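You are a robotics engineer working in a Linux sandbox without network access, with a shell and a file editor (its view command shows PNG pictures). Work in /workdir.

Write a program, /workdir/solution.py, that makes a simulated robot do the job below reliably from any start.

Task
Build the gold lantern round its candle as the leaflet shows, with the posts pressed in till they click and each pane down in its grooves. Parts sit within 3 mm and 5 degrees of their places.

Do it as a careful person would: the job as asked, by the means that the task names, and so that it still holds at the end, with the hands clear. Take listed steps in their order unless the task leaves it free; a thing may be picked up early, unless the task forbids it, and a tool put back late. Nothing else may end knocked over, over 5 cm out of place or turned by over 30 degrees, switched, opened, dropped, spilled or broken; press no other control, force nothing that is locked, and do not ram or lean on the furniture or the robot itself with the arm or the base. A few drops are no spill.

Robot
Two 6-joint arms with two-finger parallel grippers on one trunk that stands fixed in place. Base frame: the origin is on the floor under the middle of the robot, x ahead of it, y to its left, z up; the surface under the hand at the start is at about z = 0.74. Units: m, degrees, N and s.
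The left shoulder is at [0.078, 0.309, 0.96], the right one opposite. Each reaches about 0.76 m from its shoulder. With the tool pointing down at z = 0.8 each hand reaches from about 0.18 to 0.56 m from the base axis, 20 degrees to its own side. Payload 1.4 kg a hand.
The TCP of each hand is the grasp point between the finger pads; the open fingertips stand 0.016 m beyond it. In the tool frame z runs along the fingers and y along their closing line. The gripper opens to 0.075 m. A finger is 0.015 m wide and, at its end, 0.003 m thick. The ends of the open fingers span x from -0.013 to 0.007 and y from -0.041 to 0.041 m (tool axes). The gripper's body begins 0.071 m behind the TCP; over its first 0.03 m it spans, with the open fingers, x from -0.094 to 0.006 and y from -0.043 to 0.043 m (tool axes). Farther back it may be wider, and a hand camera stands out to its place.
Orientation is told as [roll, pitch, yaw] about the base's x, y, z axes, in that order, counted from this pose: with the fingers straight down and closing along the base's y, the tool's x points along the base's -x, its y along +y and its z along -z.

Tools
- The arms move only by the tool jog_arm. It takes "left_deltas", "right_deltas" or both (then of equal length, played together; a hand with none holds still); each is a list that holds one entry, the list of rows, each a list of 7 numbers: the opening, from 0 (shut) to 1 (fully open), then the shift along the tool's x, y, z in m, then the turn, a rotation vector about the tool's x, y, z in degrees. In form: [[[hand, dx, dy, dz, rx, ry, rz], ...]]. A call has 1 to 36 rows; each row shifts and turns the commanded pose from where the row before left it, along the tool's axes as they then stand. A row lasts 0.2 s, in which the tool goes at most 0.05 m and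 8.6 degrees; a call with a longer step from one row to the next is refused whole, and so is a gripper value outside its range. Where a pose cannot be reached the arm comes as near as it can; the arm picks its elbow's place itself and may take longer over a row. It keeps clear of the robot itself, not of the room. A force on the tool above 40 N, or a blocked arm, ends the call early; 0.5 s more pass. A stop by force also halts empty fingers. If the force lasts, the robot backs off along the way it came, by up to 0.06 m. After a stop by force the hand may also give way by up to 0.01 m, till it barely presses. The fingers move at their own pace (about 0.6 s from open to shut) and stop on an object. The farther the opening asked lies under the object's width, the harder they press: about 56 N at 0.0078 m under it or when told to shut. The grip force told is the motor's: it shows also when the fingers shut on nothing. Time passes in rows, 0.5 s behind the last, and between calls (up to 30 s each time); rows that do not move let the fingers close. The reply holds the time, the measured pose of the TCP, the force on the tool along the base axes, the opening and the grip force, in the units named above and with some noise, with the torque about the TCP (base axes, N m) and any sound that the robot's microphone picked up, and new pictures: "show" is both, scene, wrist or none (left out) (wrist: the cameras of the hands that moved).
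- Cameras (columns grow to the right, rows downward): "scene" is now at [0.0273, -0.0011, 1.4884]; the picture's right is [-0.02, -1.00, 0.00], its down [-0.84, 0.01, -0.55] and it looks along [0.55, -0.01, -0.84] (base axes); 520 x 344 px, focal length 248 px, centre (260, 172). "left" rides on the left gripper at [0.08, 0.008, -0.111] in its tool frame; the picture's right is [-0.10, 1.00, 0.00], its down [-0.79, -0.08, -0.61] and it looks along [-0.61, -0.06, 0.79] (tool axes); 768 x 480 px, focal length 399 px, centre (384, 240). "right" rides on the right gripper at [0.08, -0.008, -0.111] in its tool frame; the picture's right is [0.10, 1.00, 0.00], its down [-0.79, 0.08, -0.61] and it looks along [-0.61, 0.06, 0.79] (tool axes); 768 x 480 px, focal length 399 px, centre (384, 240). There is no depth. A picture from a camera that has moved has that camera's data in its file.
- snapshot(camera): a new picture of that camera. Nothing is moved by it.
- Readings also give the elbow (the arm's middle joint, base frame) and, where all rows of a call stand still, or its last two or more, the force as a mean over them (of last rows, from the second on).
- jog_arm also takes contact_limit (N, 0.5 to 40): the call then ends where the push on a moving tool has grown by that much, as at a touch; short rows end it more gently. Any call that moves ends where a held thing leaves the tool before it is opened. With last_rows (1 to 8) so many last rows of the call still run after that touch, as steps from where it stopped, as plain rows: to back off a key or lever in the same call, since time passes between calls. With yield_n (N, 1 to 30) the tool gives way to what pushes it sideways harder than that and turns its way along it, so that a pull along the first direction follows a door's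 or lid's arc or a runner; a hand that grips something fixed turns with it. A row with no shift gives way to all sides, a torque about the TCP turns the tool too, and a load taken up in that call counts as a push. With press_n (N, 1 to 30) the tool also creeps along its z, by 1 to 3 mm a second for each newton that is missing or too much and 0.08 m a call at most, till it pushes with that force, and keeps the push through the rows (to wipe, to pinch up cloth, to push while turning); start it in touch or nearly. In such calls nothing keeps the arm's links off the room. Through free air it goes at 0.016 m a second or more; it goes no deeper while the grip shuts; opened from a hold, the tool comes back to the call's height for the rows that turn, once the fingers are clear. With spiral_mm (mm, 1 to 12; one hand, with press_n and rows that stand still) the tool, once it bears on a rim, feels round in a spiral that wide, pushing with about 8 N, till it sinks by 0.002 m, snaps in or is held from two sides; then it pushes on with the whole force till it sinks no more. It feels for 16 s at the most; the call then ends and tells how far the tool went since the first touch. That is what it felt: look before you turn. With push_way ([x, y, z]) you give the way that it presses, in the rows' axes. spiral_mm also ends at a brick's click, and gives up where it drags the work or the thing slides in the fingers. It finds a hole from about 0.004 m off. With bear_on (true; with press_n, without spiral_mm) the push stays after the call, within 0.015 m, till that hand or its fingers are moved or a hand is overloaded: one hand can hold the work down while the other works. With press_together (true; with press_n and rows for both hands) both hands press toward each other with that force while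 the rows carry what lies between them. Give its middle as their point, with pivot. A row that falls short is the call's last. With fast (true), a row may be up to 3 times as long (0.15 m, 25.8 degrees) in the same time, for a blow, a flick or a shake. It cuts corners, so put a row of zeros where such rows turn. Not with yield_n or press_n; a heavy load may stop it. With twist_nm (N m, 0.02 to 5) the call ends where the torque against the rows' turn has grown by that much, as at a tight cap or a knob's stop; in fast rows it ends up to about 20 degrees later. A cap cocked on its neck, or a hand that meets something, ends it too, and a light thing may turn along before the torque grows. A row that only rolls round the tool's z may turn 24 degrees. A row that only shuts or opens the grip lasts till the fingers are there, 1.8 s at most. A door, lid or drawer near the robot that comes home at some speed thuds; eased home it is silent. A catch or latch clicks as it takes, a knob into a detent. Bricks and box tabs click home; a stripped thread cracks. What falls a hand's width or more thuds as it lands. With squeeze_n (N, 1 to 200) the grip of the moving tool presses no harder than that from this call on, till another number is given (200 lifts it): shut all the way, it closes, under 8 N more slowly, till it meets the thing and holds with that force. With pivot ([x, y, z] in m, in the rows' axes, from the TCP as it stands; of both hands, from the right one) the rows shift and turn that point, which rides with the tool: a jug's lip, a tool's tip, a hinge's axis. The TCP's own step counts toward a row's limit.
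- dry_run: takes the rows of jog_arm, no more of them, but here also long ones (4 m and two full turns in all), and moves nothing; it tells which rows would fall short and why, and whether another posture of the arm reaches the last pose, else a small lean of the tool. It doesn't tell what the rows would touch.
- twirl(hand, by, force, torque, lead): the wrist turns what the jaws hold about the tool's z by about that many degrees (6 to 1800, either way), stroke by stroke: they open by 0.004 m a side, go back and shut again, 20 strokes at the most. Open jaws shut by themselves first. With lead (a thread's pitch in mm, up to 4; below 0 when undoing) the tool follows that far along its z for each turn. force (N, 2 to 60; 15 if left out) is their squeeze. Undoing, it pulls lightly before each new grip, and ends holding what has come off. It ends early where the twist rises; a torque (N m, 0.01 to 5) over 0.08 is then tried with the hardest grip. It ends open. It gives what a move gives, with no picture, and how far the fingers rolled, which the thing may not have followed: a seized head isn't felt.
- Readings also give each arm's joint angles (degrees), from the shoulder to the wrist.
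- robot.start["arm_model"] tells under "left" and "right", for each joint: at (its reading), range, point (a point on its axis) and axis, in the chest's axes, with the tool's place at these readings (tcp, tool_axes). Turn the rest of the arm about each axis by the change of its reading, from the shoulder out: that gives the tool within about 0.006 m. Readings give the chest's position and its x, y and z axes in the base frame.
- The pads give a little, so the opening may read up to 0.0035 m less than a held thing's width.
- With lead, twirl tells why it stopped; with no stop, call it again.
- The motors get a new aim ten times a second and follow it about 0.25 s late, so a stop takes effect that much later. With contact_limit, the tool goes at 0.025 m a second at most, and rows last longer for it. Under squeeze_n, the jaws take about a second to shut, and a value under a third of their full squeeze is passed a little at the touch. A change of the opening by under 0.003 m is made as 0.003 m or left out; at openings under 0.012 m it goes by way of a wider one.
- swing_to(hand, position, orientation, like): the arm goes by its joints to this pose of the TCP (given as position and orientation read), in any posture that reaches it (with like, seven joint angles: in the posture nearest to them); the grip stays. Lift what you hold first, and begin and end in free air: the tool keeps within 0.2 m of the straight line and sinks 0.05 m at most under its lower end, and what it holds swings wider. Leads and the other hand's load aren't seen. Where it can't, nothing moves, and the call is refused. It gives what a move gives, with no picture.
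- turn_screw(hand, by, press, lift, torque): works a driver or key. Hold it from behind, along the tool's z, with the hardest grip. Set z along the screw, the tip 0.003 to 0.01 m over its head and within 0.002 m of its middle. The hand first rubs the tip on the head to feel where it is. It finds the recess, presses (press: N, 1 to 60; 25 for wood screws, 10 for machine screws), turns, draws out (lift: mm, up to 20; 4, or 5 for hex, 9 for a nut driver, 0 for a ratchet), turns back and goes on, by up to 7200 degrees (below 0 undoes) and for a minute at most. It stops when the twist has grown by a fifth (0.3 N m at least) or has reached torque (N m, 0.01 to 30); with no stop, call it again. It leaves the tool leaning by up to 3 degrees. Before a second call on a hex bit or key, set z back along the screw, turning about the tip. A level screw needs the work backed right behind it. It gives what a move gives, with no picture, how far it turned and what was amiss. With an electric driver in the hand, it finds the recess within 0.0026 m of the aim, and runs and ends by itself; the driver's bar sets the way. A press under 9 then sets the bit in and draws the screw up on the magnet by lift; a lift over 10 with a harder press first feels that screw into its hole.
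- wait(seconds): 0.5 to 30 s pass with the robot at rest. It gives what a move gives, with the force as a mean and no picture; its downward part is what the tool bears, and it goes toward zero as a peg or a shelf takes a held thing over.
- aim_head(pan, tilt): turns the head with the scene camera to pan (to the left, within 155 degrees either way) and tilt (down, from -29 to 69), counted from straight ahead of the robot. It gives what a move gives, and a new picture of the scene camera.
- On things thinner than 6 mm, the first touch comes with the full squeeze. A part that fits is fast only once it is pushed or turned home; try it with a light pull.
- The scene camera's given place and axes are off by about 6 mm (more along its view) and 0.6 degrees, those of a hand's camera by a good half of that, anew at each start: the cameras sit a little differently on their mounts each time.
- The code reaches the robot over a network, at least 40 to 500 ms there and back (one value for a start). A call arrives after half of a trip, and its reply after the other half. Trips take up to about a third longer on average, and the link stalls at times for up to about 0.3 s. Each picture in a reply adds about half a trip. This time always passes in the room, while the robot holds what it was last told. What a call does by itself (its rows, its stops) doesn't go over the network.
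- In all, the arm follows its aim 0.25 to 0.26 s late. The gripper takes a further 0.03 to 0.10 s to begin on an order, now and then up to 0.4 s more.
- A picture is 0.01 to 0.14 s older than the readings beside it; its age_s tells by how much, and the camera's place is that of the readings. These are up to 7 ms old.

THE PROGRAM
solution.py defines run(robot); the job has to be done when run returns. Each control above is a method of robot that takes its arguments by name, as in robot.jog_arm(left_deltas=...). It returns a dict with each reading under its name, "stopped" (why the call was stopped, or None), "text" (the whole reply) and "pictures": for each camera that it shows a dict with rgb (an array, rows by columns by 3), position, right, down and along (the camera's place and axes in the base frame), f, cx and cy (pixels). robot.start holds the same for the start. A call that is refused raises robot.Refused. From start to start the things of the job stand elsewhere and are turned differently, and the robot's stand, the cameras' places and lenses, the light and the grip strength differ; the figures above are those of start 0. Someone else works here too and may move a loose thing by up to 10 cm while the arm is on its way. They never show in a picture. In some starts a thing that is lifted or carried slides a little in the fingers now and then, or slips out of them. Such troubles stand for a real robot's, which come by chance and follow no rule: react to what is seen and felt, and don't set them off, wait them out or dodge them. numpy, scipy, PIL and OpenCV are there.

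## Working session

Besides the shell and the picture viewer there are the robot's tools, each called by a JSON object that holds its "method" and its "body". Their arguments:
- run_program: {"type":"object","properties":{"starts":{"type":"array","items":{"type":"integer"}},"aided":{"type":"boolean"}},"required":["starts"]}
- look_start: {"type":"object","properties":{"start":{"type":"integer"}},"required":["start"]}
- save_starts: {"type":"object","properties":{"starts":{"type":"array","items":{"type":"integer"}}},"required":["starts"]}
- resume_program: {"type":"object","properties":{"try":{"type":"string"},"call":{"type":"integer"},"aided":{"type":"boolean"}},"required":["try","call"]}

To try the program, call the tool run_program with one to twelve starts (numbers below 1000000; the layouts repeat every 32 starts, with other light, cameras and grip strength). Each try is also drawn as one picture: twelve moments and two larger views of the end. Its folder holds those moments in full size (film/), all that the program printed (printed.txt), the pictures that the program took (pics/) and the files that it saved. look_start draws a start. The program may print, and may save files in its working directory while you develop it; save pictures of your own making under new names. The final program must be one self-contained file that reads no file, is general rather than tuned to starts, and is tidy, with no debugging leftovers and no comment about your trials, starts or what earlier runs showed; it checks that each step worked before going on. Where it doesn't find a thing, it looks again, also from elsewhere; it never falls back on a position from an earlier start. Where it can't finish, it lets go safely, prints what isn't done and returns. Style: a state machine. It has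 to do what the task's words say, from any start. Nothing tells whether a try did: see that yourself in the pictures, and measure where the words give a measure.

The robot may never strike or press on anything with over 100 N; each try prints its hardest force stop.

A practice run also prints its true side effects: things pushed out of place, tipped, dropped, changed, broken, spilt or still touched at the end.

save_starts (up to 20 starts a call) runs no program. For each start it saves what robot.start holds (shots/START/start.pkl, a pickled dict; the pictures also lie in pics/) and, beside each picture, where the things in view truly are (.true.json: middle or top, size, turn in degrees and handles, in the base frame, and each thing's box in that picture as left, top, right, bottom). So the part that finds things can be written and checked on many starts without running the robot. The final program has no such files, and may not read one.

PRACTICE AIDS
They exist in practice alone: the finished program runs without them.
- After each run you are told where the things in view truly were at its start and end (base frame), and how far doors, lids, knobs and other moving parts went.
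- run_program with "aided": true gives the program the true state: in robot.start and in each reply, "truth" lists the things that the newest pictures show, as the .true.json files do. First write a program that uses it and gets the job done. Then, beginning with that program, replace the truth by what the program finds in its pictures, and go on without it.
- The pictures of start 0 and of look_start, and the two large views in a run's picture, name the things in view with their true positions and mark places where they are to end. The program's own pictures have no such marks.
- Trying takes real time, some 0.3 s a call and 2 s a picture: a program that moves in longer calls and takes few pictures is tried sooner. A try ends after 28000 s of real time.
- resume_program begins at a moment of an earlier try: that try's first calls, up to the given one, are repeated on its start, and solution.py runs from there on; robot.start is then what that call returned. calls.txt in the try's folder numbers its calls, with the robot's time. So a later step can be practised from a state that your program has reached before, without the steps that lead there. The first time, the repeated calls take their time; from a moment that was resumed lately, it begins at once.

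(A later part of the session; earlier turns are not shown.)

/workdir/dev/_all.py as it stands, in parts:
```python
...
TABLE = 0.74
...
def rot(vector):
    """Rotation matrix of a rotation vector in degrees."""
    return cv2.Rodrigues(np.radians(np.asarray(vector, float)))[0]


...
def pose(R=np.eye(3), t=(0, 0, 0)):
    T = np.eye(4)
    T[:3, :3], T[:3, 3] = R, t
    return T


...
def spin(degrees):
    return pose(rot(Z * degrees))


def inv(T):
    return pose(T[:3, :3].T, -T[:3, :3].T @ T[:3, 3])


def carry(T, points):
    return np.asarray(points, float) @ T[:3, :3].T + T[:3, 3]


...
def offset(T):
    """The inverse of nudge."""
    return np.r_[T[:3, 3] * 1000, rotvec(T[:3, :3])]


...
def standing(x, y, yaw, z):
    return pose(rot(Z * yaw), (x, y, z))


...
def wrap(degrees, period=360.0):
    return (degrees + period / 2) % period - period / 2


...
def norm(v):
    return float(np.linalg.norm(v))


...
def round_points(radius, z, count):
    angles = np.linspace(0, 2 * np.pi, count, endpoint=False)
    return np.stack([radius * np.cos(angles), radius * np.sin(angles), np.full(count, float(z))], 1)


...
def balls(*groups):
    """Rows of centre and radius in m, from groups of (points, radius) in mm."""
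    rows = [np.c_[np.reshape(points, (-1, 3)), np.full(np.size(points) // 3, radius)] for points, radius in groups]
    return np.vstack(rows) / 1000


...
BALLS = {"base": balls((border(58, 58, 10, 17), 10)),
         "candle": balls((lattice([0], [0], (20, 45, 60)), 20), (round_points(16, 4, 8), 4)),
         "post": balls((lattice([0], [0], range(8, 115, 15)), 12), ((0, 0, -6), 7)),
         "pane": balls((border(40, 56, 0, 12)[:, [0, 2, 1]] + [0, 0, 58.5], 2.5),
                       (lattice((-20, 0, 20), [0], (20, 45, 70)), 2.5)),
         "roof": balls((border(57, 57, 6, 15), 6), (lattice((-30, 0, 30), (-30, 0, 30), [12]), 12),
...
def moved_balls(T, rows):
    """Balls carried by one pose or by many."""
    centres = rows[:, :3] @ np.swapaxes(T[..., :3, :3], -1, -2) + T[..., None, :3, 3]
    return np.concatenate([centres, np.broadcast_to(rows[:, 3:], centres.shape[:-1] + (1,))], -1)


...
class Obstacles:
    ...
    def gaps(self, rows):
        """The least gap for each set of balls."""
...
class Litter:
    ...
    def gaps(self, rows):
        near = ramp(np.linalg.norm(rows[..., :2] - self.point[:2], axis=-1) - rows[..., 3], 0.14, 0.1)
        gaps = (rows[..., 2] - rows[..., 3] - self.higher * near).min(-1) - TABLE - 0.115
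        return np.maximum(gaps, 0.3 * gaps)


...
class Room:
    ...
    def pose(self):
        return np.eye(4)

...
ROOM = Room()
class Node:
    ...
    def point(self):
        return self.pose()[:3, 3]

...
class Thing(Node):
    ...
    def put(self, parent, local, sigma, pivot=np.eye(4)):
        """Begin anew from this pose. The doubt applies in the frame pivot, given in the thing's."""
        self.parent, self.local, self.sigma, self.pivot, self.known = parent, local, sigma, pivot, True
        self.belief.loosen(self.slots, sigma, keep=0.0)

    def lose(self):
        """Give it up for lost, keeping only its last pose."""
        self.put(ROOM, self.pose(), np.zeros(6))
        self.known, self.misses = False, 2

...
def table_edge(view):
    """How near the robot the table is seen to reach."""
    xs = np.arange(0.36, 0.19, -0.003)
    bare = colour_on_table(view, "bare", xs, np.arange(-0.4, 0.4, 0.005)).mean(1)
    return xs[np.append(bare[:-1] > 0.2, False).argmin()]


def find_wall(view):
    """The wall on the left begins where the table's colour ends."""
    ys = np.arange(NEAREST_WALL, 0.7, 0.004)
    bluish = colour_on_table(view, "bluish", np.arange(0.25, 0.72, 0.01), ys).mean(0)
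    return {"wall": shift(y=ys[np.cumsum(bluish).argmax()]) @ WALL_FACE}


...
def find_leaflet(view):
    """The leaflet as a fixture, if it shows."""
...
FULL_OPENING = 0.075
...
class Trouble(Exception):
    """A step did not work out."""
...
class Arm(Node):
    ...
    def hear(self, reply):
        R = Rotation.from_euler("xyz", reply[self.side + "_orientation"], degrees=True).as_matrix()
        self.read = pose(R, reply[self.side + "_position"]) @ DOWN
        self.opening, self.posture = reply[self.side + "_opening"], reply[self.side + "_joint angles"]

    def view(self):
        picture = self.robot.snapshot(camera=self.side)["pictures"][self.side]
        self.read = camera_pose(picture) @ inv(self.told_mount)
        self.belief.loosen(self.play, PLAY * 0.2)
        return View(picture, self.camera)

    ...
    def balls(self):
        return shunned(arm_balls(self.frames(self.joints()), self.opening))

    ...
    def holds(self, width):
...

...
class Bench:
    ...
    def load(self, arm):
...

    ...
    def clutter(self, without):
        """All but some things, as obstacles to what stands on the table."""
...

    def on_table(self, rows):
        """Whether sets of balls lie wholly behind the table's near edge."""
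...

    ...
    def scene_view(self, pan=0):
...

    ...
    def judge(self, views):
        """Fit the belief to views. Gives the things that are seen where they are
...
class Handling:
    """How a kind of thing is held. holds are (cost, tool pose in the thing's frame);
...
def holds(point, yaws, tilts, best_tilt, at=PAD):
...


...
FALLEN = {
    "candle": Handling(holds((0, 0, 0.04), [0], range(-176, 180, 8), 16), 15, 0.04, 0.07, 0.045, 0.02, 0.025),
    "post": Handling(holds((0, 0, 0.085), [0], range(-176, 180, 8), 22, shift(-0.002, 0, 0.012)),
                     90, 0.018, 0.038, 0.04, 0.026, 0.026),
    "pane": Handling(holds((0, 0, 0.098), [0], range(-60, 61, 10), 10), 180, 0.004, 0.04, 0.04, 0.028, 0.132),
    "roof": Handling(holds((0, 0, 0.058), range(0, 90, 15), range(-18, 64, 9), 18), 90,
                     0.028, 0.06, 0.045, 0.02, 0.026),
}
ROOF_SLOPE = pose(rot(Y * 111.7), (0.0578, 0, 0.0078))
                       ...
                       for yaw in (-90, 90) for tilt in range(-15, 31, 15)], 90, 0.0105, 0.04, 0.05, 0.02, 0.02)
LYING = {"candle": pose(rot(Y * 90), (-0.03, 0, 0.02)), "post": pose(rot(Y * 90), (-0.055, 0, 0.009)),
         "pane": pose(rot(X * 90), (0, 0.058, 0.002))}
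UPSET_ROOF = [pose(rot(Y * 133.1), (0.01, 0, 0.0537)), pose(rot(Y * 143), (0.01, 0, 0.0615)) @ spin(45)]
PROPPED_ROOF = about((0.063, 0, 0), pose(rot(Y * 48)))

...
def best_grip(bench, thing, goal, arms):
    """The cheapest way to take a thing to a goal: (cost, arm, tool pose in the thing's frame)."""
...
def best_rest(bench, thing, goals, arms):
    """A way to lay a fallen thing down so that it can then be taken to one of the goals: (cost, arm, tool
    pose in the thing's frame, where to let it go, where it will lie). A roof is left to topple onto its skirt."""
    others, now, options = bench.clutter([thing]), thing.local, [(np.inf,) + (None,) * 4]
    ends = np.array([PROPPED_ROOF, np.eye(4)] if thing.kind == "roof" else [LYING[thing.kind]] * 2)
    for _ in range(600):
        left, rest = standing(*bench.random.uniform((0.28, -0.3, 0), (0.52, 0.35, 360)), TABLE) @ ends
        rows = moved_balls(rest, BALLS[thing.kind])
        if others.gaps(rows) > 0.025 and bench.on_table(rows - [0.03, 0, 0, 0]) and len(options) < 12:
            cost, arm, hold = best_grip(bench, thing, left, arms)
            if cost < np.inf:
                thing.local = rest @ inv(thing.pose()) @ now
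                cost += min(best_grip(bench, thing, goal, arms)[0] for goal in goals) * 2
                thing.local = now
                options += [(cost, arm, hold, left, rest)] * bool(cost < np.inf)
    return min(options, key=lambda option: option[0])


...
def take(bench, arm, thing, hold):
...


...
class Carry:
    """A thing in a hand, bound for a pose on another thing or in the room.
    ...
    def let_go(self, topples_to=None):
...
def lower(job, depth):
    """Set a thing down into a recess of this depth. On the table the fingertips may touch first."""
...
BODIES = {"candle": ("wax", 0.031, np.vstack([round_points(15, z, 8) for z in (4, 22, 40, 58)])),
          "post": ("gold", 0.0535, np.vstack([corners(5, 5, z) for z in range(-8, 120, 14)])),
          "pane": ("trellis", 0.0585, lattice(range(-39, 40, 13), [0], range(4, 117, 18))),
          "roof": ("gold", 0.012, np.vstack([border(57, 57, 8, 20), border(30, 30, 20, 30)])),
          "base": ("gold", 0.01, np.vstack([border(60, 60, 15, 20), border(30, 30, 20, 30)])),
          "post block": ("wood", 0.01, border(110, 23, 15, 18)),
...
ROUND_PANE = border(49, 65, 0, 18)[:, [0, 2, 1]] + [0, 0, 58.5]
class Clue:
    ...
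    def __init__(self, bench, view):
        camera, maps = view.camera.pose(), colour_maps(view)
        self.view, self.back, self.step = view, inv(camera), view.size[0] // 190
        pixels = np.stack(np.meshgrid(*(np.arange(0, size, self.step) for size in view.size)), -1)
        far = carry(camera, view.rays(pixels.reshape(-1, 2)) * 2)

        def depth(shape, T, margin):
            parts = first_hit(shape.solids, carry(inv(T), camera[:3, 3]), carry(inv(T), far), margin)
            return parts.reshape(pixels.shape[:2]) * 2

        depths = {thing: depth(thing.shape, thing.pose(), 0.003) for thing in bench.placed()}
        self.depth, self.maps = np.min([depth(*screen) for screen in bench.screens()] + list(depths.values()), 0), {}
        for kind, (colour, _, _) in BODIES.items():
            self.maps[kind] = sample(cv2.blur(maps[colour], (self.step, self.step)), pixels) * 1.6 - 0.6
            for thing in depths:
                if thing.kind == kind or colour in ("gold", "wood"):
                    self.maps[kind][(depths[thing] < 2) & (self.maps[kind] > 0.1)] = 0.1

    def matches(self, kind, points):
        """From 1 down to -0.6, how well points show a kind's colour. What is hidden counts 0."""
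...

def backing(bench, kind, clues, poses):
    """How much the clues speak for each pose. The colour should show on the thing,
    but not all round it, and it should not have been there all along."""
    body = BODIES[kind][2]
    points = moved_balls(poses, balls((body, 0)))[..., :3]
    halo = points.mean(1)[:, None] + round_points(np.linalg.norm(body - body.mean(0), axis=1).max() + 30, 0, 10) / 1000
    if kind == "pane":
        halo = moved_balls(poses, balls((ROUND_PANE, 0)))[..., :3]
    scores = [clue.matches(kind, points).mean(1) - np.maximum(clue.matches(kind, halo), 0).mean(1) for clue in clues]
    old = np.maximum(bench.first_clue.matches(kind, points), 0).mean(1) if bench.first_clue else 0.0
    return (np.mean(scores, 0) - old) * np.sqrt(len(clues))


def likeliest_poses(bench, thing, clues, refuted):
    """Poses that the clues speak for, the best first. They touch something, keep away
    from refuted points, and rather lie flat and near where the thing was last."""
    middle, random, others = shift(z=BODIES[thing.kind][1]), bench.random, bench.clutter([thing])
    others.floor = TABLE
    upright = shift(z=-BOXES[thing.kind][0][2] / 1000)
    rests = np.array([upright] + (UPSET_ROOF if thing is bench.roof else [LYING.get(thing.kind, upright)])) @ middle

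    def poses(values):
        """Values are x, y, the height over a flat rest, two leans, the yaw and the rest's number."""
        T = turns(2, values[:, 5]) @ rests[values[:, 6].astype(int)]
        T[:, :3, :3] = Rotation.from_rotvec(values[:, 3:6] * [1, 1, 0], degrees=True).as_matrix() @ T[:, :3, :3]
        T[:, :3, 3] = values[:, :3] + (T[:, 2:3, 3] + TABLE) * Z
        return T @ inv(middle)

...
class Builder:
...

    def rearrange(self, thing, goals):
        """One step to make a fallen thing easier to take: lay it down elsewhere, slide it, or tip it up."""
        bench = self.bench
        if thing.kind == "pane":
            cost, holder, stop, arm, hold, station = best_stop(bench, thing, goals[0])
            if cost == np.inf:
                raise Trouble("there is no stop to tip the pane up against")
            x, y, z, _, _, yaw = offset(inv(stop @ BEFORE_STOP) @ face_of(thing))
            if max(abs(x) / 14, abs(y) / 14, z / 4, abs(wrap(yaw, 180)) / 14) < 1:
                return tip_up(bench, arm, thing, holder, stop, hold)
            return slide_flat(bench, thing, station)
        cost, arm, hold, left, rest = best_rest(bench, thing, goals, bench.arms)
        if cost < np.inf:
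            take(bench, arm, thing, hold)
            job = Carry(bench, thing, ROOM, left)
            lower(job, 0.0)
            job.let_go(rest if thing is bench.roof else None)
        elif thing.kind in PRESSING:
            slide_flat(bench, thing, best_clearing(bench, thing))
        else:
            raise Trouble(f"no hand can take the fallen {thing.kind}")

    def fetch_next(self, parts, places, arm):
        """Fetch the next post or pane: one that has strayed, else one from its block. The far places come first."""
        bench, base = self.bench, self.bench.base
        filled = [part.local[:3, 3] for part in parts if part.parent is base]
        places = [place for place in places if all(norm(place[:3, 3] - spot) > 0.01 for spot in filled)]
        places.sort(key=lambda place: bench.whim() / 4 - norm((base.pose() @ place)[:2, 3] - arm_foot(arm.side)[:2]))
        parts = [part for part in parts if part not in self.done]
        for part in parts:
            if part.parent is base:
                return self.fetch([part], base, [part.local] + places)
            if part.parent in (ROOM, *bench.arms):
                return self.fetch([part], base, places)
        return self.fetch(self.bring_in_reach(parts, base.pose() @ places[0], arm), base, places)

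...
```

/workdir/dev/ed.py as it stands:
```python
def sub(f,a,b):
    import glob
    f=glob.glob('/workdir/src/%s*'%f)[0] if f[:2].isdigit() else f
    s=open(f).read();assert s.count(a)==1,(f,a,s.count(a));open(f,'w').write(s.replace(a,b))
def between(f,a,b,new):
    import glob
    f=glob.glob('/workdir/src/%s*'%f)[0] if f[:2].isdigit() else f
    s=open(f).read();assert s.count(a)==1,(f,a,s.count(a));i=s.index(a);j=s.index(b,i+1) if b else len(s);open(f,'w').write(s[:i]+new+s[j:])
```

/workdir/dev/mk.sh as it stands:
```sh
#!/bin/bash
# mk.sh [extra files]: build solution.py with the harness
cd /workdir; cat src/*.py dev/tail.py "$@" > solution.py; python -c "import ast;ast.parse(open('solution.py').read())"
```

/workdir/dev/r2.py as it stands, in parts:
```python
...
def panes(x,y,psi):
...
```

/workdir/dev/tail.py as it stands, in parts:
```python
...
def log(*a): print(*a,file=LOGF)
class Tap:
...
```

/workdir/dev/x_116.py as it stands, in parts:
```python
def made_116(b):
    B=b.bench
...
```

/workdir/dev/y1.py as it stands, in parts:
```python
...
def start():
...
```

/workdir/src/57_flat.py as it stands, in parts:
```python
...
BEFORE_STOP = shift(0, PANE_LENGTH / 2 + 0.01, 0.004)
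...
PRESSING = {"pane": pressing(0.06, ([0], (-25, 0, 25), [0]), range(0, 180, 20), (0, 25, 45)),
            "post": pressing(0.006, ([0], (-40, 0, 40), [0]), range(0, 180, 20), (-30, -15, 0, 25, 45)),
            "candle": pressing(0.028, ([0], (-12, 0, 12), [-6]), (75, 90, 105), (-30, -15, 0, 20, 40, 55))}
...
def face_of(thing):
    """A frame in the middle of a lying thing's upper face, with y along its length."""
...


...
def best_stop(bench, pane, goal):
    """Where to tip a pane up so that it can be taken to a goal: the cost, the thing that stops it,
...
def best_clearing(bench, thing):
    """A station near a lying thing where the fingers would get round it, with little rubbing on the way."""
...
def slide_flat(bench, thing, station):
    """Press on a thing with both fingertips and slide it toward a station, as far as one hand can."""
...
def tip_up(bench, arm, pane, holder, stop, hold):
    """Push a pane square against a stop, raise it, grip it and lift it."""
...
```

```bash
cd /workdir/dev && cat > e1.py <<'EOF'
from ed import *
between('52','LYING = {','PROPPED_ROOF =','''UPSET = {"candle": [pose(rot(Y * 90), (-0.03, 0, 0.02))], "post": [pose(rot(Y * 90), (-0.055, 0, 0.009))],
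         "pane": [pose(rot(Y * 90), (-0.0585, 0, 0.0424)), pose(rot(X * 90), (0, 0.058, 0.002))],
         "roof": [pose(rot(Y * 133.1), (0.01, 0, 0.0537)), pose(rot(Y * 143), (0.01, 0, 0.0615)) @ spin(45)]}
''')
sub('52','''    "pane": Handling(holds((0, 0, 0.098), [0], range(-60, 61, 10), 10), 180, 0.004, 0.04, 0.04, 0.028, 0.132),
''','''    "pane": Handling(holds((0, 0, 0.098), [0], range(-60, 61, 10), 10)
                     + holds((-0.022, 0, 0.0585), [0], range(50, 131, 10), 100)
                     + holds((0.022, 0, 0.0585), [0], range(-130, -49, 10), -80), 180, 0.004, 0.04, 0.04, 0.028, 0.132),
''')
sub('52','''    """A way to lay a fallen thing down so that it can then be taken to one of the goals: (cost, arm, tool
    pose in the thing's frame, where to let it go, where it will lie). A roof is left to topple onto its skirt."""
''','''    """A way to set a fallen thing down so that it can then be taken to one of the goals: (cost, arm, tool
    pose in the thing's frame, where to let it go, where it will rest). A roof is left to topple onto its
    skirt, and a pane is stood on its long edge."""
''')
sub('52','''else [LYING[thing.kind]] * 2)''','''else UPSET[thing.kind][:1] * 2)''')
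sub('58','''np.array([upright] + (UPSET_ROOF if thing is bench.roof else [LYING.get(thing.kind, upright)])) @ middle''','''np.array([upright] + UPSET.get(thing.kind, [])) @ middle''')
between('58','def backing(','def likeliest_poses','''def backing(bench, kind, clues, poses):
    """How much the clues speak for each pose. The colour should show on the thing, but not all
    round it, and it should not have been there all along. A pane seen edge-on tells little."""
    def score(clue):
        sight = points.mean(1) - clue.eye
        facing = np.abs((sight * poses[:, :3, 1]).sum(1)) / np.linalg.norm(sight, axis=1)
        weight = np.interp(facing, (0.15, 0.35), (0.15, 1)) if kind == "pane" else 1.0
        return (clue.matches(kind, points).mean(1) - np.maximum(clue.matches(kind, halo), 0).mean(1)) * weight

    body = BODIES[kind][2]
    points = moved_balls(poses, balls((body, 0)))[..., :3]
    halo = points.mean(1)[:, None] + round_points(np.linalg.norm(body - body.mean(0), axis=1).max() + 30, 0, 10) / 1000
    if kind == "pane":
        halo = moved_balls(poses, balls((ROUND_PANE, 0)))[..., :3]
    old = np.maximum(bench.first_clue.matches(kind, points), 0).mean(1) if bench.first_clue else 0.0
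    return (np.mean([score(clue) for clue in clues], 0) - old) * np.sqrt(len(clues))


''')
sub('58','''        self.view, self.back, self.step = view, inv(camera), view.size[0] // 190
''','''        self.view, self.eye, self.back, self.step = view, camera[:3, 3], inv(camera), view.size[0] // 190
''')
sub('58','''carry(inv(T), camera[:3, 3]), carry''','''carry(inv(T), self.eye), carry''')
between('60','    def rearrange(','    def fetch_next','''    def rearrange(self, thing, goals):
        """One step to make a fallen thing easier to take: set it down elsewhere, slide it, or tip it up."""
        bench = self.bench
        flat = thing.kind == "pane" and face_of(thing)[2, 2] > 0.9
        cost, arm, hold, left, rest = [np.inf] * 5 if flat else best_rest(bench, thing, goals, bench.arms)
        if cost < np.inf:
            take(bench, arm, thing, hold)
            job = Carry(bench, thing, ROOM, left)
            lower(job, 0.0)
            job.let_go(rest if thing is bench.roof else None)
        elif thing.kind == "pane":
            raise_pane(bench, thing, goals[0])
        elif thing.kind in PRESSING:
            slide_flat(bench, thing, best_clearing(bench, thing))
        else:
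            raise Trouble(f"no hand can take the fallen {thing.kind}")

''')
open('/workdir/src/57_flat.py','a').write('''def raise_pane(bench, pane, goal):
    """Tip a pane up if it lies before a stop, else slide it toward one."""
    cost, holder, stop, arm, hold, station = best_stop(bench, pane, goal)
    if cost == np.inf:
        raise Trouble("there is no stop to tip the pane up against")
    x, y, z, _, _, yaw = offset(inv(stop @ BEFORE_STOP) @ face_of(pane))
    if max(abs(x) / 14, abs(y) / 14, z / 4, abs(wrap(yaw, 180)) / 14) < 1:
        tip_up(bench, arm, pane, holder, stop, hold)
    else:
        slide_flat(bench, pane, station)


''')
EOF
python e1.py && tail -22 ../src/57_flat.py && python w1.py && (python hr.py 0 2 > /tmp/hr1_a.txt 2>&1 & sleep 2; python hr.py 1 2 > /tmp/hr1_b.txt 2>&1; wait) ; cat /tmp/hr1_a.txt /tmp/hr1_b.txt
```

```text
    arm.move(stop @ tools[1:-2], 0.008, thrusts)
    arm.move(stop @ tools[-2], 0.004)
    arm.steer(stop @ tools[-1])
    close_on(arm, pane)
    pane.put(ROOM, stop @ propped(GRIP_SLOPE), doubt(5, 5, 5, 5))
    lift(bench, arm, pane, hold)
    slots = [place for place in free_places(bench, pane) if place[0] is bench.pane_block]
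    arm.source = min(slots, key=lambda slot: norm(carry(slot[0].pose(), slot[1][:3, 3]) - arm_foot(arm.side)))


def raise_pane(bench, pane, goal):
    """Tip a pane up if it lies before a stop, else slide it toward one."""
    cost, holder, stop, arm, hold, station = best_stop(bench, pane, goal)
    if cost == np.inf:
        raise Trouble("there is no stop to tip the pane up against")
    x, y, z, _, _, yaw = offset(inv(stop @ BEFORE_STOP) @ face_of(pane))
    if max(abs(x) / 14, abs(y) / 14, z / 4, abs(wrap(yaw, 180)) / 14) < 1:
        tip_up(bench, arm, pane, holder, stop, hold)
    else:
        slide_flat(bench, pane, station)


0.19199999999999984 dict_keys(['platform', 'wall', 'leaflet'])
[['base', 'roof', 'postB', 'paneB', 'post0', 'post1', 'post2', 'post3', 'pane0'], []]
[['base', 'roof', 'postB', 'paneB', 'post0', 'post1', 'post3', 'pane0'], []]
[ 324.15 -217.99  782.4 ] [-0.93  0.37  0.  ] [-0.37 -0.93  0.  ] True -0.04
[ 323.29 -216.17  782.4 ] [ 0.94 -0.34  0.  ] [0.34 0.94 0.  ] True -0.04
[ 333.9  -220.59  782.4 ] [-0.93  0.36  0.  ] [-0.36 -0.93  0.  ] True -0.05
[ 315.41 -212.46  798.5 ] [0. 0. 1.] [0.47 0.88 0.  ] True -0.05
[ 315.53 -213.51  798.5 ] [0. 0. 1.] [0.47 0.89 0.  ] True -0.05

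[ 323.39 -217.38  782.4 ] [-0.93  0.36  0.  ] [-0.36 -0.93  0.  ] True -0.04
[ 323.78 -217.41  782.4 ] [ 0.93 -0.38  0.  ] [0.38 0.93 0.  ] True -0.04
[ 322.32 -217.48  782.4 ] [ 0.94 -0.35  0.  ] [0.35 0.94 0.  ] True -0.04
[ 326.95 -219.98  782.4 ] [-0.93  0.37  0.  ] [-0.37 -0.93  0.  ] True -0.04
[ 316.96 -214.34  798.5 ] [0. 0. 1.] [0.47 0.88 0.  ] True -0.05

[ 323.56 -217.87  782.4 ] [-0.93  0.37  0.  ] [-0.37 -0.93  0.  ] True -0.04
[ 321.32 -215.94  782.4 ] [ 0.94 -0.35  0.  ] [0.35 0.94 0.  ] True -0.04
[ 320.65 -215.82  782.4 ] [-0.93  0.36  0.  ] [-0.36 -0.93  0.  ] True -0.04
[ 324.08 -215.51  798.5 ] [0. 0. 1.] [-0.37 -0.93  0.  ] True -0.05
[ 326.05 -217.25  798.5 ] [0. 0. 1.] [0.45 0.89 0.  ] True -0.05

-125 -0.08; -121 -0.08; -117 -0.08; -113 -0.08; -109 -0.10; -105 -0.14; -101 -0.16; -97 -0.24; -93 -0.31; 026_7 312 post0 rank 1 d0 38 best 4
035_61 609 base rank 99 d0 109 best 21
036_61 24 roof rank 5 d0 206 best 7
038_20 12 skip AssertionError(('/workdir/runs/038_start
044_17 62 post1 rank 1 d0 53 best 3
049_1 121 pane2 rank 99 d0 438 best 320
057_85 22 postB rank 2 d0 26 best 2
042_1 828 pane2 rank 99 d0 296 best 35
40 first 0.825 among 0.925
026_3 197 post0 rank 99 d0 31 best 24
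039_22 12 skip AssertionError(('/workdir/runs/039_start
042_3 247 post2 rank 99 d0 228 best 43
044_17 16 post1 rank 2 d0 20 best 5
048_1 14 pane2 rank 99 d0 106 best 93
050_17 16 post1 rank 1 d0 47 best 2
042_1 820 pane2 rank 99 d0 308 best 28
39 first 0.8461538461538461 among 0.8974358974358975
```

```bash
cd /workdir && cat > dev/x_r116.py <<'EOF'
def run(robot):
    robot=Tap(robot);st=robot.start;robot.start=pickle.load(open('/workdir/shots/116/start.pkl','rb'));b=Builder(robot);robot.start=st;B=b.bench
    for a in B.arms: a.hear(st);a.aim=a.read;a.adrift=True;a.asked_opening=min(a.opening,FULL_OPENING)
    made_116(b);B.panes[3].put(ROOM,standing(.36,-.26,0,.9),np.zeros(6));B.panes[3].lose()
    v=B.scene_view();B.edge=table_edge(v);B.fixtures.update(**find_leaflet(v),**find_wall(v));B.judge([v])
    b.run(b.find)
    print('calls',robot.n,'pics',len(robot.pics),'real s',0)
EOF
dev/mk.sh dev/x_116.py dev/x_r116.py
```

```text
(no output)
```

{"method": "resume_program", "body": {"try": "064_start116", "call": 462, "aided": true}}

```text
start 116: the program ran to its end; ended at 1097 s after 354 calls; force stops 0; side effects: none; picture: runs/066_start116/film.png
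truly, at the start (base frame, m): lantern base middle [0.399, -0.06, 0.754], turned -70.0 degrees; lantern candle middle [0.364, -0.25, 0.78], turned 3.0 degrees; lantern roof middle [0.314, 0.154, 0.776], turned -155.0 degrees; trellis pane middle [0.328, -0.428, 0.804], turned -80.0 degrees; trellis pane middle [0.377, -0.419, 0.804], turned -80.0 degrees; trellis pane middle [0.426, -0.41, 0.804], turned -80.0 degrees; trellis pane middle [0.475, -0.401, 0.804], turned -80.0 degrees; lantern post middle [0.536, 0.19, 0.813], turned -84.0 degrees; lantern post middle [0.542, 0.131, 0.813], turned -84.0 degrees; lantern post middle [0.549, 0.071, 0.813], turned -84.0 degrees; lantern post middle [0.555, 0.011, 0.813], turned -84.0 degrees; slotted block middle [0.401, -0.415, 0.753], turned -80.0 degrees; lantern leaflet middle [0.728, -0.188, 0.873], turned -94.0 degrees; post block middle [0.545, 0.101, 0.75], turned -84.0 degrees
truly, at the end (base frame, m): lantern base middle [0.356, -0.047, 0.754], turned -88.0 degrees; lantern candle middle [0.355, -0.046, 0.8], turned 7.0 degrees; lantern roof middle [0.356, -0.047, 0.908], turned -178.0 degrees; trellis pane middle [0.404, -0.046, 0.818], turned 92.0 degrees; trellis pane middle [0.353, 0.0, 0.818], turned 2.0 degrees; trellis pane middle [0.358, -0.095, 0.818], turned 2.0 degrees; trellis pane middle [0.308, -0.049, 0.818], turned -88.0 degrees; lantern post middle [0.406, -0.093, 0.814], turned -177.0 degrees; lantern post middle [0.402, 0.003, 0.814], turned -88.0 degrees; lantern post middle [0.31, -0.097, 0.814], turned -177.0 degrees; lantern post middle [0.306, -0.001, 0.814], turned -88.0 degrees; slotted block middle [0.401, -0.415, 0.753], turned -80.0 degrees; large crystal ball middle [0.46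, -0.675, 0.757], turned -90.0 degrees
58 find Trouble: the pane is not found
167 set_pane Trouble: the pane does not sit in its place
The lantern is built.
calls 354 pics 137 real s 0
```

```bash
cd /workdir && grep -v "miss \|settle" runs/066_start116/log.txt | grep -v " rows sum" | cut -c1-190 | head -150
```

```text
   2 LOOK s base:66/0.97 roof:61/1.00 postB:72/1.00 paneB:96/0.97 candle:17/1.00 post0:23/0.74 post1:23/0.87 post2:22/0.59 post3:24/0.71 pane0:39/0.85 pane1:13/1.00 pane2:2/1.00   0.1s
   2 t STATE find
     SHIFT base  [ 3.9  -4.51  0.   -0.   -0.    3.29]
  18 LOOK s l r base:235/0.53 postB:122/0.63 candle:86/0.57 post0:107/0.48 post1:149/0.54 post2:128/0.53 post3:244/0.69 pane1:236/0.56 pane2:179/0.66 MISSING ['paneB', 'pane0', 'base', 'post
     TRY pane3 0.30 407/0.54  [ 309.7  -202.09  781.56] [ 0.97 -0.26  0.  ]
     TRY pane3 0.30 412/0.53  [ 300.47 -202.91  781.51] [-0.96  0.3   0.  ]
     TRY pane3 0.30 406/0.53  [ 298.73 -202.35  781.35] [-0.96  0.28 -0.  ]
     TRY pane3 0.18 459/0.43  [ 310.6  -208.7   797.62] [-0. -0.  1.]
     TRY pane3 0.11 429/0.37  [ 293.38 -199.31  798.08] [-0.   -0.01  1.  ]
  18 t NOTFOUND [ 360.  -260.   958.5] [0. 0. 1.]
  26 LOOK s l r roof:67/0.96 postB:73/0.73 paneB:217/0.87 post0:166/0.57 post1:108/0.54 post3:155/0.69 pane1:258/0.48 MISSING ['base', 'candle', 'post2', 'pane0', 'pane2', 'post1', 'pane1'] 
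     TRY pane3 0.30 464/0.60  [ 320.42 -208.29  782.17] [-0.96  0.3  -0.01]
     TRY pane3 0.30 464/0.61  [ 320.63 -208.31  782.09] [-0.96  0.3  -0.01]
     TRY pane3 0.30 480/0.47  [ 305.03 -203.47  797.99] [-0.   -0.02  1.  ]
  26 t NOTFOUND [ 360.  -260.   958.5] [0. 0. 1.]
     SHIFT pane1  [ 1.16  0.73 -6.49  2.11  0.8   0.31]
  34 LOOK s l r base:205/0.70 roof:29/0.83 postB:76/0.67 paneB:244/0.92 candle:69/0.72 post1:107/0.57 post2:202/0.70 post3:214/0.82 pane1:143/0.64 pane2:239/0.60 MISSING ['post0', 'pane0'] 0
     TRY pane3 0.30 367/0.59  [ 318.88 -210.26  781.31] [ 0.96 -0.29  0.01]
  34 t NOTFOUND [ 360.  -260.   958.5] [0. 0. 1.]
  42 LOOK s l r base:197/0.68 roof:27/0.81 postB:70/0.70 paneB:239/0.88 candle:69/0.74 post1:106/0.58 post2:200/0.71 post3:211/0.82 pane1:143/0.64 pane2:223/0.61 MISSING ['post0', 'pane0'] 0
     TRY pane3 0.30 384/0.64  [ 318.99 -210.32  781.82] [-0.96  0.29  0.  ]
  42 t NOTFOUND [ 360.  -260.   958.5] [0. 0. 1.]
  50 LOOK s l r base:257/0.67 roof:105/0.99 postB:172/0.80 paneB:214/0.97 candle:50/0.84 post0:187/0.76 post1:176/0.76 post2:171/0.66 post3:207/0.57 pane0:140/0.69 pane1:246/0.65 pane2:287/0
     TRY pane3 0.02 224/0.50  [358.19 -20.37 827.41] [-0.01  0.02  1.  ]
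  50 t NOTFOUND [ 360.  -260.   958.5] [0. 0. 1.]
     SHIFT post1  [-1.24 -0.07 -4.21 -0.49 -0.49 -0.04]
     SHIFT pane2  [ 0.5   0.38 -4.99 -1.99  0.26  0.51]
  58 LOOK s l r base:306/0.71 roof:178/0.81 postB:178/0.74 paneB:201/0.96 candle:71/0.83 post0:122/0.80 post1:170/0.72 post2:247/0.71 post3:166/0.82 pane0:201/0.72 pane1:172/0.74 pane2:252/0
     TRY pane3 -0.00 169/0.51  [394.71 -60.14 816.03] [-0.05 -0.05  1.  ]
  58 t NOTFOUND [ 360.  -260.   958.5] [0. 0. 1.]
  58 t TROUBLE Trouble('the pane is not found')
  58 t STATE recover
  59 t STATE find
     SHIFT paneB  [ -1.55 -12.91   0.    -0.     0.     0.27]
  75 LOOK s l r roof:4/1.00 postB:180/0.74 paneB:207/0.74 post0:208/0.54 post2:134/0.79 pane1:318/0.52 pane2:154/0.66 MISSING ['base', 'candle', 'post1', 'post3', 'pane0', 'post0', 'pane1'] 
     TRY pane3 0.30 371/0.62  [ 322.98 -207.89  783.13] [-0.96  0.28 -0.01]
     TRY pane3 0.22 410/0.39  [ 332.24 -217.16  798.39] [0. 0. 1.]
     TRY pane3 0.16 396/0.35  [ 338.55 -217.37  799.19] [0.01 0.   1.  ]
     TRY pane3 0.21 386/0.33  [ 330.89 -216.64  798.56] [-0. -0.  1.]
     TRY pane3 0.20 397/0.44  [ 307.03 -203.12  799.3 ] [-0.02  0.01  1.  ]
     TRY pane3 0.20 406/0.42  [ 305.01 -202.2   799.11] [0.   0.01 1.  ]
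  75 t NOTFOUND [ 360.  -260.   958.5] [0. 0. 1.]
     SHIFT pane2  [ 0.23 -0.87  3.65 -0.05  0.25  0.13]
  83 LOOK s l r roof:11/1.00 postB:170/0.84 paneB:203/0.84 post0:207/0.65 post1:117/0.42 post2:170/0.64 post3:252/0.60 pane1:177/0.59 pane2:131/0.77 MISSING ['base', 'candle', 'pane0', 'post
     TRY pane3 0.30 364/0.60  [ 321.92 -208.38  783.57] [-0.96  0.29 -0.  ]
     TRY pane3 0.27 381/0.36  [ 332.57 -213.91  799.26] [0.01 0.01 1.  ]
     TRY pane3 0.21 389/0.39  [ 328.56 -215.63  798.47] [0.   0.01 1.  ]
     TRY pane3 0.27 352/0.35  [ 325.3  -216.88  798.66] [-0. -0.  1.]
     TRY pane3 0.23 346/0.40  [ 308.27 -199.78  798.71] [0.01 0.   1.  ]
     TRY pane3 0.21 355/0.39  [ 321.7  -220.37  798.73] [-0.  0.  1.]
  83 t NOTFOUND [ 360.  -260.   958.5] [0. 0. 1.]
     SHIFT post1  [ 0.72 -1.76  3.96  1.7   0.82  0.4 ]
     SHIFT pane1  [-0.15 -0.63  3.81 -0.68  0.02  0.1 ]
  91 LOOK s l r postB:145/0.99 paneB:161/0.59 post0:110/0.85 post1:93/0.83 post2:153/0.95 post3:186/0.62 pane0:177/0.67 pane1:184/0.65 pane2:195/0.70 MISSING ['base', 'roof', 'candle'] 1.2s
     TRY pane3 0.30 372/0.85  [ 320.33 -207.78  781.78] [-0.95  0.3  -0.01]
     TRY pane3 -0.02 103/0.39  [360.78 -72.23 805.05] [ 1.    0.03 -0.  ]
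     TRY pane3 -0.24 357/0.34  [ 385.04 -227.09  782.64] [ 0.96 -0.28 -0.  ]
  91 t FOUND [ 320.33 -207.78  781.78] [-0.95  0.3  -0.01]
  91 t STATE set_pane
     SHIFT base  [-2.48  1.67  0.    0.    0.   -0.35]
  96 LOOK r base:90/0.94 paneB:101/0.69 candle:3/1.00 post0:104/0.93 post3:102/0.87 pane0:25/0.68 pane1:148/0.75 pane3:117/0.82   0.3s
  99 LOOK r base:72/0.85 paneB:77/0.81 post0:100/0.94 post3:63/0.89 pane1:105/0.68 pane3:123/0.88   0.1s
 103 LOOK r base:66/0.94 paneB:121/0.64 post0:104/0.91 post3:74/0.93 pane0:4/0.50 pane1:131/0.71 pane3:75/0.97   0.1s
 106 LOOK r base:43/0.63 roof:72/0.78 candle:13/1.00 post0:85/0.91 post1:60/0.67 post2:74/0.93 post3:94/0.68 pane0:36/0.72 pane1:165/0.76 pane2:133/0.61 pane3:74/0.95   0.2s
 108 LOOK r base:71/0.97 post0:35/0.89 post2:18/0.61 post3:58/0.88 pane1:148/0.59 pane2:42/0.88 pane3:74/0.88   0.3s
 111 LOOK r base:71/1.00 post0:29/0.90 post2:4/0.50 post3:50/0.88 pane1:136/0.59 pane2:21/0.95 pane3:73/0.93   0.1s
 115 LOOK r base:71/0.97 post0:58/0.93 post1:2/0.50 post2:11/0.91 post3:35/0.80 pane1:149/0.66 pane2:87/0.79 pane3:115/0.97   0.1s
   LEFT pane3 right [ 2.    1.28  0.08  0.06 -0.03  0.16] [ 2.37  1.41 -0.    0.    0.   -0.23]
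 119 LOOK r base:72/0.97 paneB:16/0.12 post0:48/0.92 post3:18/0.72 pane1:62/0.68 pane3:100/0.93   0.1s
 122 LOOK r base:72/0.93 post0:34/0.97 post3:21/0.76 pane1:54/0.70 pane3:96/0.86   0.1s
 126 LOOK r base:72/0.99 post0:47/0.98 post3:38/0.97 pane1:77/0.61 pane3:65/0.82   0.1s
 129 LOOK r roof:56/0.77 postB:34/1.00 post1:14/0.86 post2:15/0.67 pane2:43/0.60 pane3:61/0.72   0.1s
     SHIFT post3  [ 1.71  1.84 -4.66  2.13  0.52  0.58]
     SHIFT pane0  [-0.38 -0.03 -3.53  1.16 -1.05 -0.85]
     SHIFT pane3 in hand [ 0.26  0.04 -3.28 -0.    0.4  -0.  ]
 134 LOOK r l roof:60/0.77 postB:153/0.44 paneB:133/0.54 candle:86/0.55 post0:13/0.46 post3:138/0.86 pane0:168/0.51 pane1:125/0.54 pane3:252/0.55 MISSING ['base', 'post1', 'post2', 'pane2', 
     SHIFT postB  [-0.27  3.14  0.    0.    0.    2.07]
     SHIFT candle  [ 0.78 -0.99 -4.18  0.15 -0.13  0.  ]
     SHIFT pane1  [ 0.24 -0.71 -7.1   0.82  0.18  1.12]
 136 LOOK r l roof:60/0.75 postB:149/0.58 paneB:131/0.54 candle:54/0.65 post0:7/0.14 post1:141/0.56 post2:121/0.64 post3:136/0.86 pane0:104/0.61 pane1:120/0.66 pane3:264/0.70 MISSING ['base'
 139 LOOK r l roof:61/0.72 postB:160/0.59 paneB:131/0.56 post0:18/0.17 post1:125/0.73 post2:124/0.61 post3:135/0.86 pane0:75/0.57 pane1:114/0.66 pane2:155/0.63 pane3:297/0.69 MISSING ['base'
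 150 LOOK r l roof:60/0.67 postB:167/0.57 paneB:126/0.61 candle:53/0.72 post0:7/0.86 post1:137/0.72 post2:127/0.65 post3:135/0.85 pane1:73/0.64 pane2:180/0.66 pane3:288/0.71 MISSING ['base',
     SHIFT pane1  [ 0.33 -0.6   5.41  0.29 -0.21 -1.2 ]
     SHIFT pane3 in hand [ 0.35 -0.    2.73  0.    0.11  0.  ]
 160 LOOK r l roof:9/0.44 paneB:133/0.58 post2:108/0.64 post3:158/0.63 pane1:123/0.63 pane3:149/0.88 MISSING ['base', 'postB', 'post0', 'post1', 'pane0', 'pane2'] 1.0s
     SHIFT postB  [-6.59  1.78  0.   -0.    0.   -0.08]
 162 LOOK r l roof:4/0.75 postB:142/0.39 paneB:135/0.61 post1:130/0.59 post2:107/0.67 post3:156/0.65 pane0:147/0.59 pane1:131/0.63 pane2:173/0.55 pane3:146/0.89 MISSING ['base', 'post0', 'po
     SHIFT pane3  [ 0.24  0.46 -5.8  -0.49  0.96 -0.06]
 167 LOOK r l roof:22/0.73 paneB:135/0.56 post0:93/0.67 post1:139/0.69 post2:140/0.65 post3:150/0.75 pane0:132/0.62 pane1:154/0.60 pane2:190/0.59 pane3:199/0.68 MISSING ['base', 'postB'] 1.0
   LEFT pane3 right [-0.84  0.19  0.4  -0.46  1.05  0.02] [ 0.24  0.46 -5.8  -0.49  0.96 -0.06]
 167 t TROUBLE Trouble('the pane does not sit in its place')
 167 t STATE recover
 170 t STATE survey
     SHIFT paneB  [ 0.94 12.68  0.    0.   -0.   -0.71]
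 172 LOOK s base:1/1.00 postB:70/0.64 paneB:42/0.90 post0:14/0.57 post1:23/0.87 post3:2/0.00 pane0:41/0.73 pane1:7/0.29   0.2s
 178 LOOK s base:57/0.93 roof:60/1.00 postB:71/0.65 paneB:98/0.94 candle:13/1.00 post0:20/0.65 post1:23/0.91 post2:23/0.70 post3:21/0.67 pane0:45/0.64 pane1:7/0.43 pane2:2/1.00 pane3:38/0.68
 179 LOOK l roof:45/0.93   0.0s
 180 LOOK r paneB:100/0.96   0.0s
 180 t STATE find
     SHIFT roof  [ 2.43 -6.64  0.   -0.    0.    0.59]
 192 LOOK s l r roof:104/0.63 paneB:71/0.86   0.2s
     TRY base 0.22 241/0.47  [352.55 -44.94 750.09] [ 0. -0.  1.]
     TRY base 0.15 236/0.52  [350.87 -44.33 749.32] [ 0.02 -0.01  1.  ]
     TRY base -0.02 239/0.47  [351.01 -44.44 749.79] [ 0.02 -0.01  1.  ]
     TRY base 0.21 239/0.31  [325.14 -45.49 766.42] [0.41 0.02 0.91]
     TRY base 0.30 237/0.41  [351.06 -43.07 750.3 ] [ 0.02 -0.01  1.  ]
     TRY base 0.09 251/0.37  [328.15 -48.03 773.78] [0.3  0.1  0.95]
 192 t NOTFOUND [354.87 -46.21 750.  ] [0. 0. 1.]
 200 LOOK s l r roof:103/0.55 paneB:66/0.85   0.2s
     TRY base 0.22 242/0.54  [353.89 -45.61 750.04] [ 0.01 -0.01  1.  ]
     TRY base -0.00 243/0.54  [352.51 -45.19 749.38] [ 0.02 -0.01  1.  ]
     TRY base -0.10 245/0.65  [349.71 -45.9  748.88] [0.02 0.   1.  ]
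     TRY base 0.13 190/0.35  [312.87 -27.85 802.92] [ 0.66 -0.67  0.34]
     TRY base 0.16 226/0.22  [312.56 -46.63 770.3 ] [0.31 0.33 0.89]
 200 t NOTFOUND [354.87 -46.21 750.  ] [0. 0. 1.]
 208 LOOK s l r roof:177/0.60 paneB:117/0.84   0.1s
     TRY base 0.26 205/0.80  [354.97 -46.97 749.98] [0.   0.01 1.  ]
     TRY base 0.12 205/0.80  [354.81 -46.75 749.96] [0.   0.01 1.  ]
     TRY base 0.28 198/0.58  [359.02 -48.51 750.11] [-0.01  0.01  1.  ]
     TRY base 0.19 228/0.31  [346.36 -50.18 749.6 ] [-0.01 -0.    1.  ]
 208 t FOUND [354.97 -46.97 749.98] [0.   0.01 1.  ]
 208 t STATE find
     SHIFT pane0  [ 0.22  0.46  2.11 -2.2   0.5  -1.15]
 222 LOOK s l r base:143/0.87 roof:96/0.98 paneB:189/0.94 candle:12/1.00 post0:52/0.79 post1:104/0.87 post2:51/0.63 post3:20/0.65 pane0:62/0.81 pane1:86/0.74 pane2:175/0.78 pane3:40/0.75   0
     TRY postB 0.30 231/0.81  [542.39 100.43 749.29] [-0.01  0.    1.  ]
     TRY postB 0.30 231/0.83  [542.25 100.28 749.27] [-0.  0.  1.]
     TRY postB 0.30 236/0.91  [542.64  99.41 747.13] [0.03 0.02 1.  ]
     TRY postB 0.30 233/0.79  [541.53  99.88 748.02] [0.03 0.02 1.  ]
     TRY postB 0.30 233/0.52  [528.33  94.31 766.23] [ 0.2  -0.08  0.98]
     TRY postB 0.30 221/0.56  [528.89 103.34 765.88] [0.25 0.05 0.97]
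 222 t FOUND [542.64  99.41 747.13] [0.03 0.02 1.  ]
 222 t STATE set_pane
     SHIFT post0  [-0.16  0.25 -2.64 -0.31 -0.69  0.12]
     SHIFT pane0  [ 0.43  0.02 -3.97  0.11  2.74  1.84]
     SHIFT pane2  [-0.58 -0.01 -3.88 -0.72 -1.57 -0.84]
 225 LOOK l paneB:60/0.92 candle:21/0.52 post0:66/0.70 post2:64/0.58 post3:61/0.92 pane0:120/0.72 pane1:134/0.48 pane2:85/0.80 pane3:45/0.84 MISSING ['post1', 'pane1'] 0.4s
 228 LOOK l paneB:20/1.00 candle:11/0.45 post0:48/0.56 post1:18/0.44 post2:68/0.56 post3:47/0.91 pane0:101/0.82 pane1:84/0.58 pane2:98/0.64 pane3:43/0.79   0.2s
     SHIFT post0  [-0.01 -0.73 -2.43  0.96 -1.95  0.99]
     SHIFT pane1  [-0.15 -0.41 -0.    2.64  0.35  0.93]
 237 LOOK l base:4/0.75 paneB:92/1.00 post0:45/0.98 post3:35/0.89 pane0:36/0.64 pane1:128/0.68 pane3:67/0.81   0.2s
     SHIFT pane3 in hand [-5.16  0.   -0.14 -0.02  1.7  -0.05]
 240 LOOK l base:4/0.75 paneB:94/1.00 post0:45/0.98 post3:30/0.90 pane0:30/0.60 pane1:125/0.72 pane3:72/0.78   0.1s
     SHIFT candle  [-1.58 -0.53  5.22  0.22  0.3   0.  ]
     SHIFT post3  [ 0.51 -1.24  2.51 -1.65 -0.07 -0.49]
     SHIFT pane3 in hand [ 3.27 -0.03 10.05 -0.02 -3.22 -0.08]
 245 LOOK l r base:115/0.81 roof:80/0.62 postB:51/0.98 paneB:101/0.99 candle:60/0.85 post0:85/0.91 post1:49/0.84 post2:126/0.93 post3:115/0.71 pane0:144/0.57 pane1:147/0.72 pane2:85/0.75 pan
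 248 LOOK l r base:110/0.84 roof:79/0.66 postB:52/0.98 paneB:104/0.99 candle:66/0.85 post0:88/0.86 post1:24/0.92 post2:127/0.94 post3:116/0.76 pane0:120/0.56 pane1:152/0.61 pane2:67/0.73 pan
 259 LOOK l r base:115/0.87 roof:79/0.68 postB:52/0.98 paneB:99/0.99 candle:68/0.81 post0:87/0.91 post1:24/0.88 post2:126/0.95 post3:107/0.77 pane0:108/0.59 pane1:158/0.59 pane2:58/0.81 pane
 263 LOOK l r base:112/0.85 roof:79/0.68 postB:52/0.98 paneB:102/0.96 candle:60/0.83 post0:86/0.84 post1:26/0.85 post2:127/0.95 post3:104/0.74 pane0:115/0.60 pane1:154/0.71 pane2:67/0.73 pan
 277 LOOK l r base:112/0.85 roof:80/0.66 postB:51/0.98 paneB:100/0.99 candle:66/0.74 post0:89/0.87 post1:24/0.92 post2:128/0.97 post3:101/0.77 pane0:107/0.62 pane1:158/0.64 pane2:55/0.82 pan
```

```bash
cd /workdir && cat > dev/x_edge.py <<'EOF'
_set_pane=Builder.set_pane;STOOD=[];_handling_of=handling_of;FORCE=[]
def handling_of(t): return FALLEN['pane'] if t in FORCE else _handling_of(t)
def stand(B,th,r,box,gap):
    for _ in range(400):
        T=standing(*r.uniform(*box),TABLE)@UPSET['pane'][0];rows=moved_balls(T,BALLS['pane'])
        if B.clutter([th]).gaps(rows)<gap or not B.on_table(rows-[.02,0,0,0]): continue
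        c,arm,hold=best_grip(B,th,T,B.arms)
        if c<3:
            take(B,arm,th,hold);FORCE.clear();j=Carry(B,th,ROOM,T);lower(j,0.);j.let_go();return True
def set_pane_(b):
    B=b.bench;loose=[p for p in B.panes if p not in b.done]
    if all(p.parent is B.pane_block for p in loose) and not b.drawn.get(B.pane_block):
        th=min(loose,key=lambda p:abs(p.point()[0]-.42))
        if len(STOOD)<=4-len(loose):
            STOOD.append(th);r=np.random.default_rng(int(abs(th.point()[0])*1e6));FORCE[:]=[th]
            log('%4d'%B.robot.n,'t STANDING')
            try: ok=stand(B,th,r,((.33,-.3,0),(.54,.1,360)),.025)
            finally: FORCE.clear()
            if ok:
                stand(B,th,r,((.26,-.33,0),(.52,.05,360)),.012)
                log('%4d'%B.robot.n,'t STOOD',carry(th.pose(),Z*.0585)*1000,th.pose()[:3,2])
                th.put(ROOM,standing(*(th.point()[:2]+r.normal(size=2)*.04),0,.9),np.zeros(6));th.lose();return b.find
    return _set_pane(b)
Builder.set_pane=set_pane_
EOF
dev/mk.sh dev/x_edge.py
```

```text
(no output)
```

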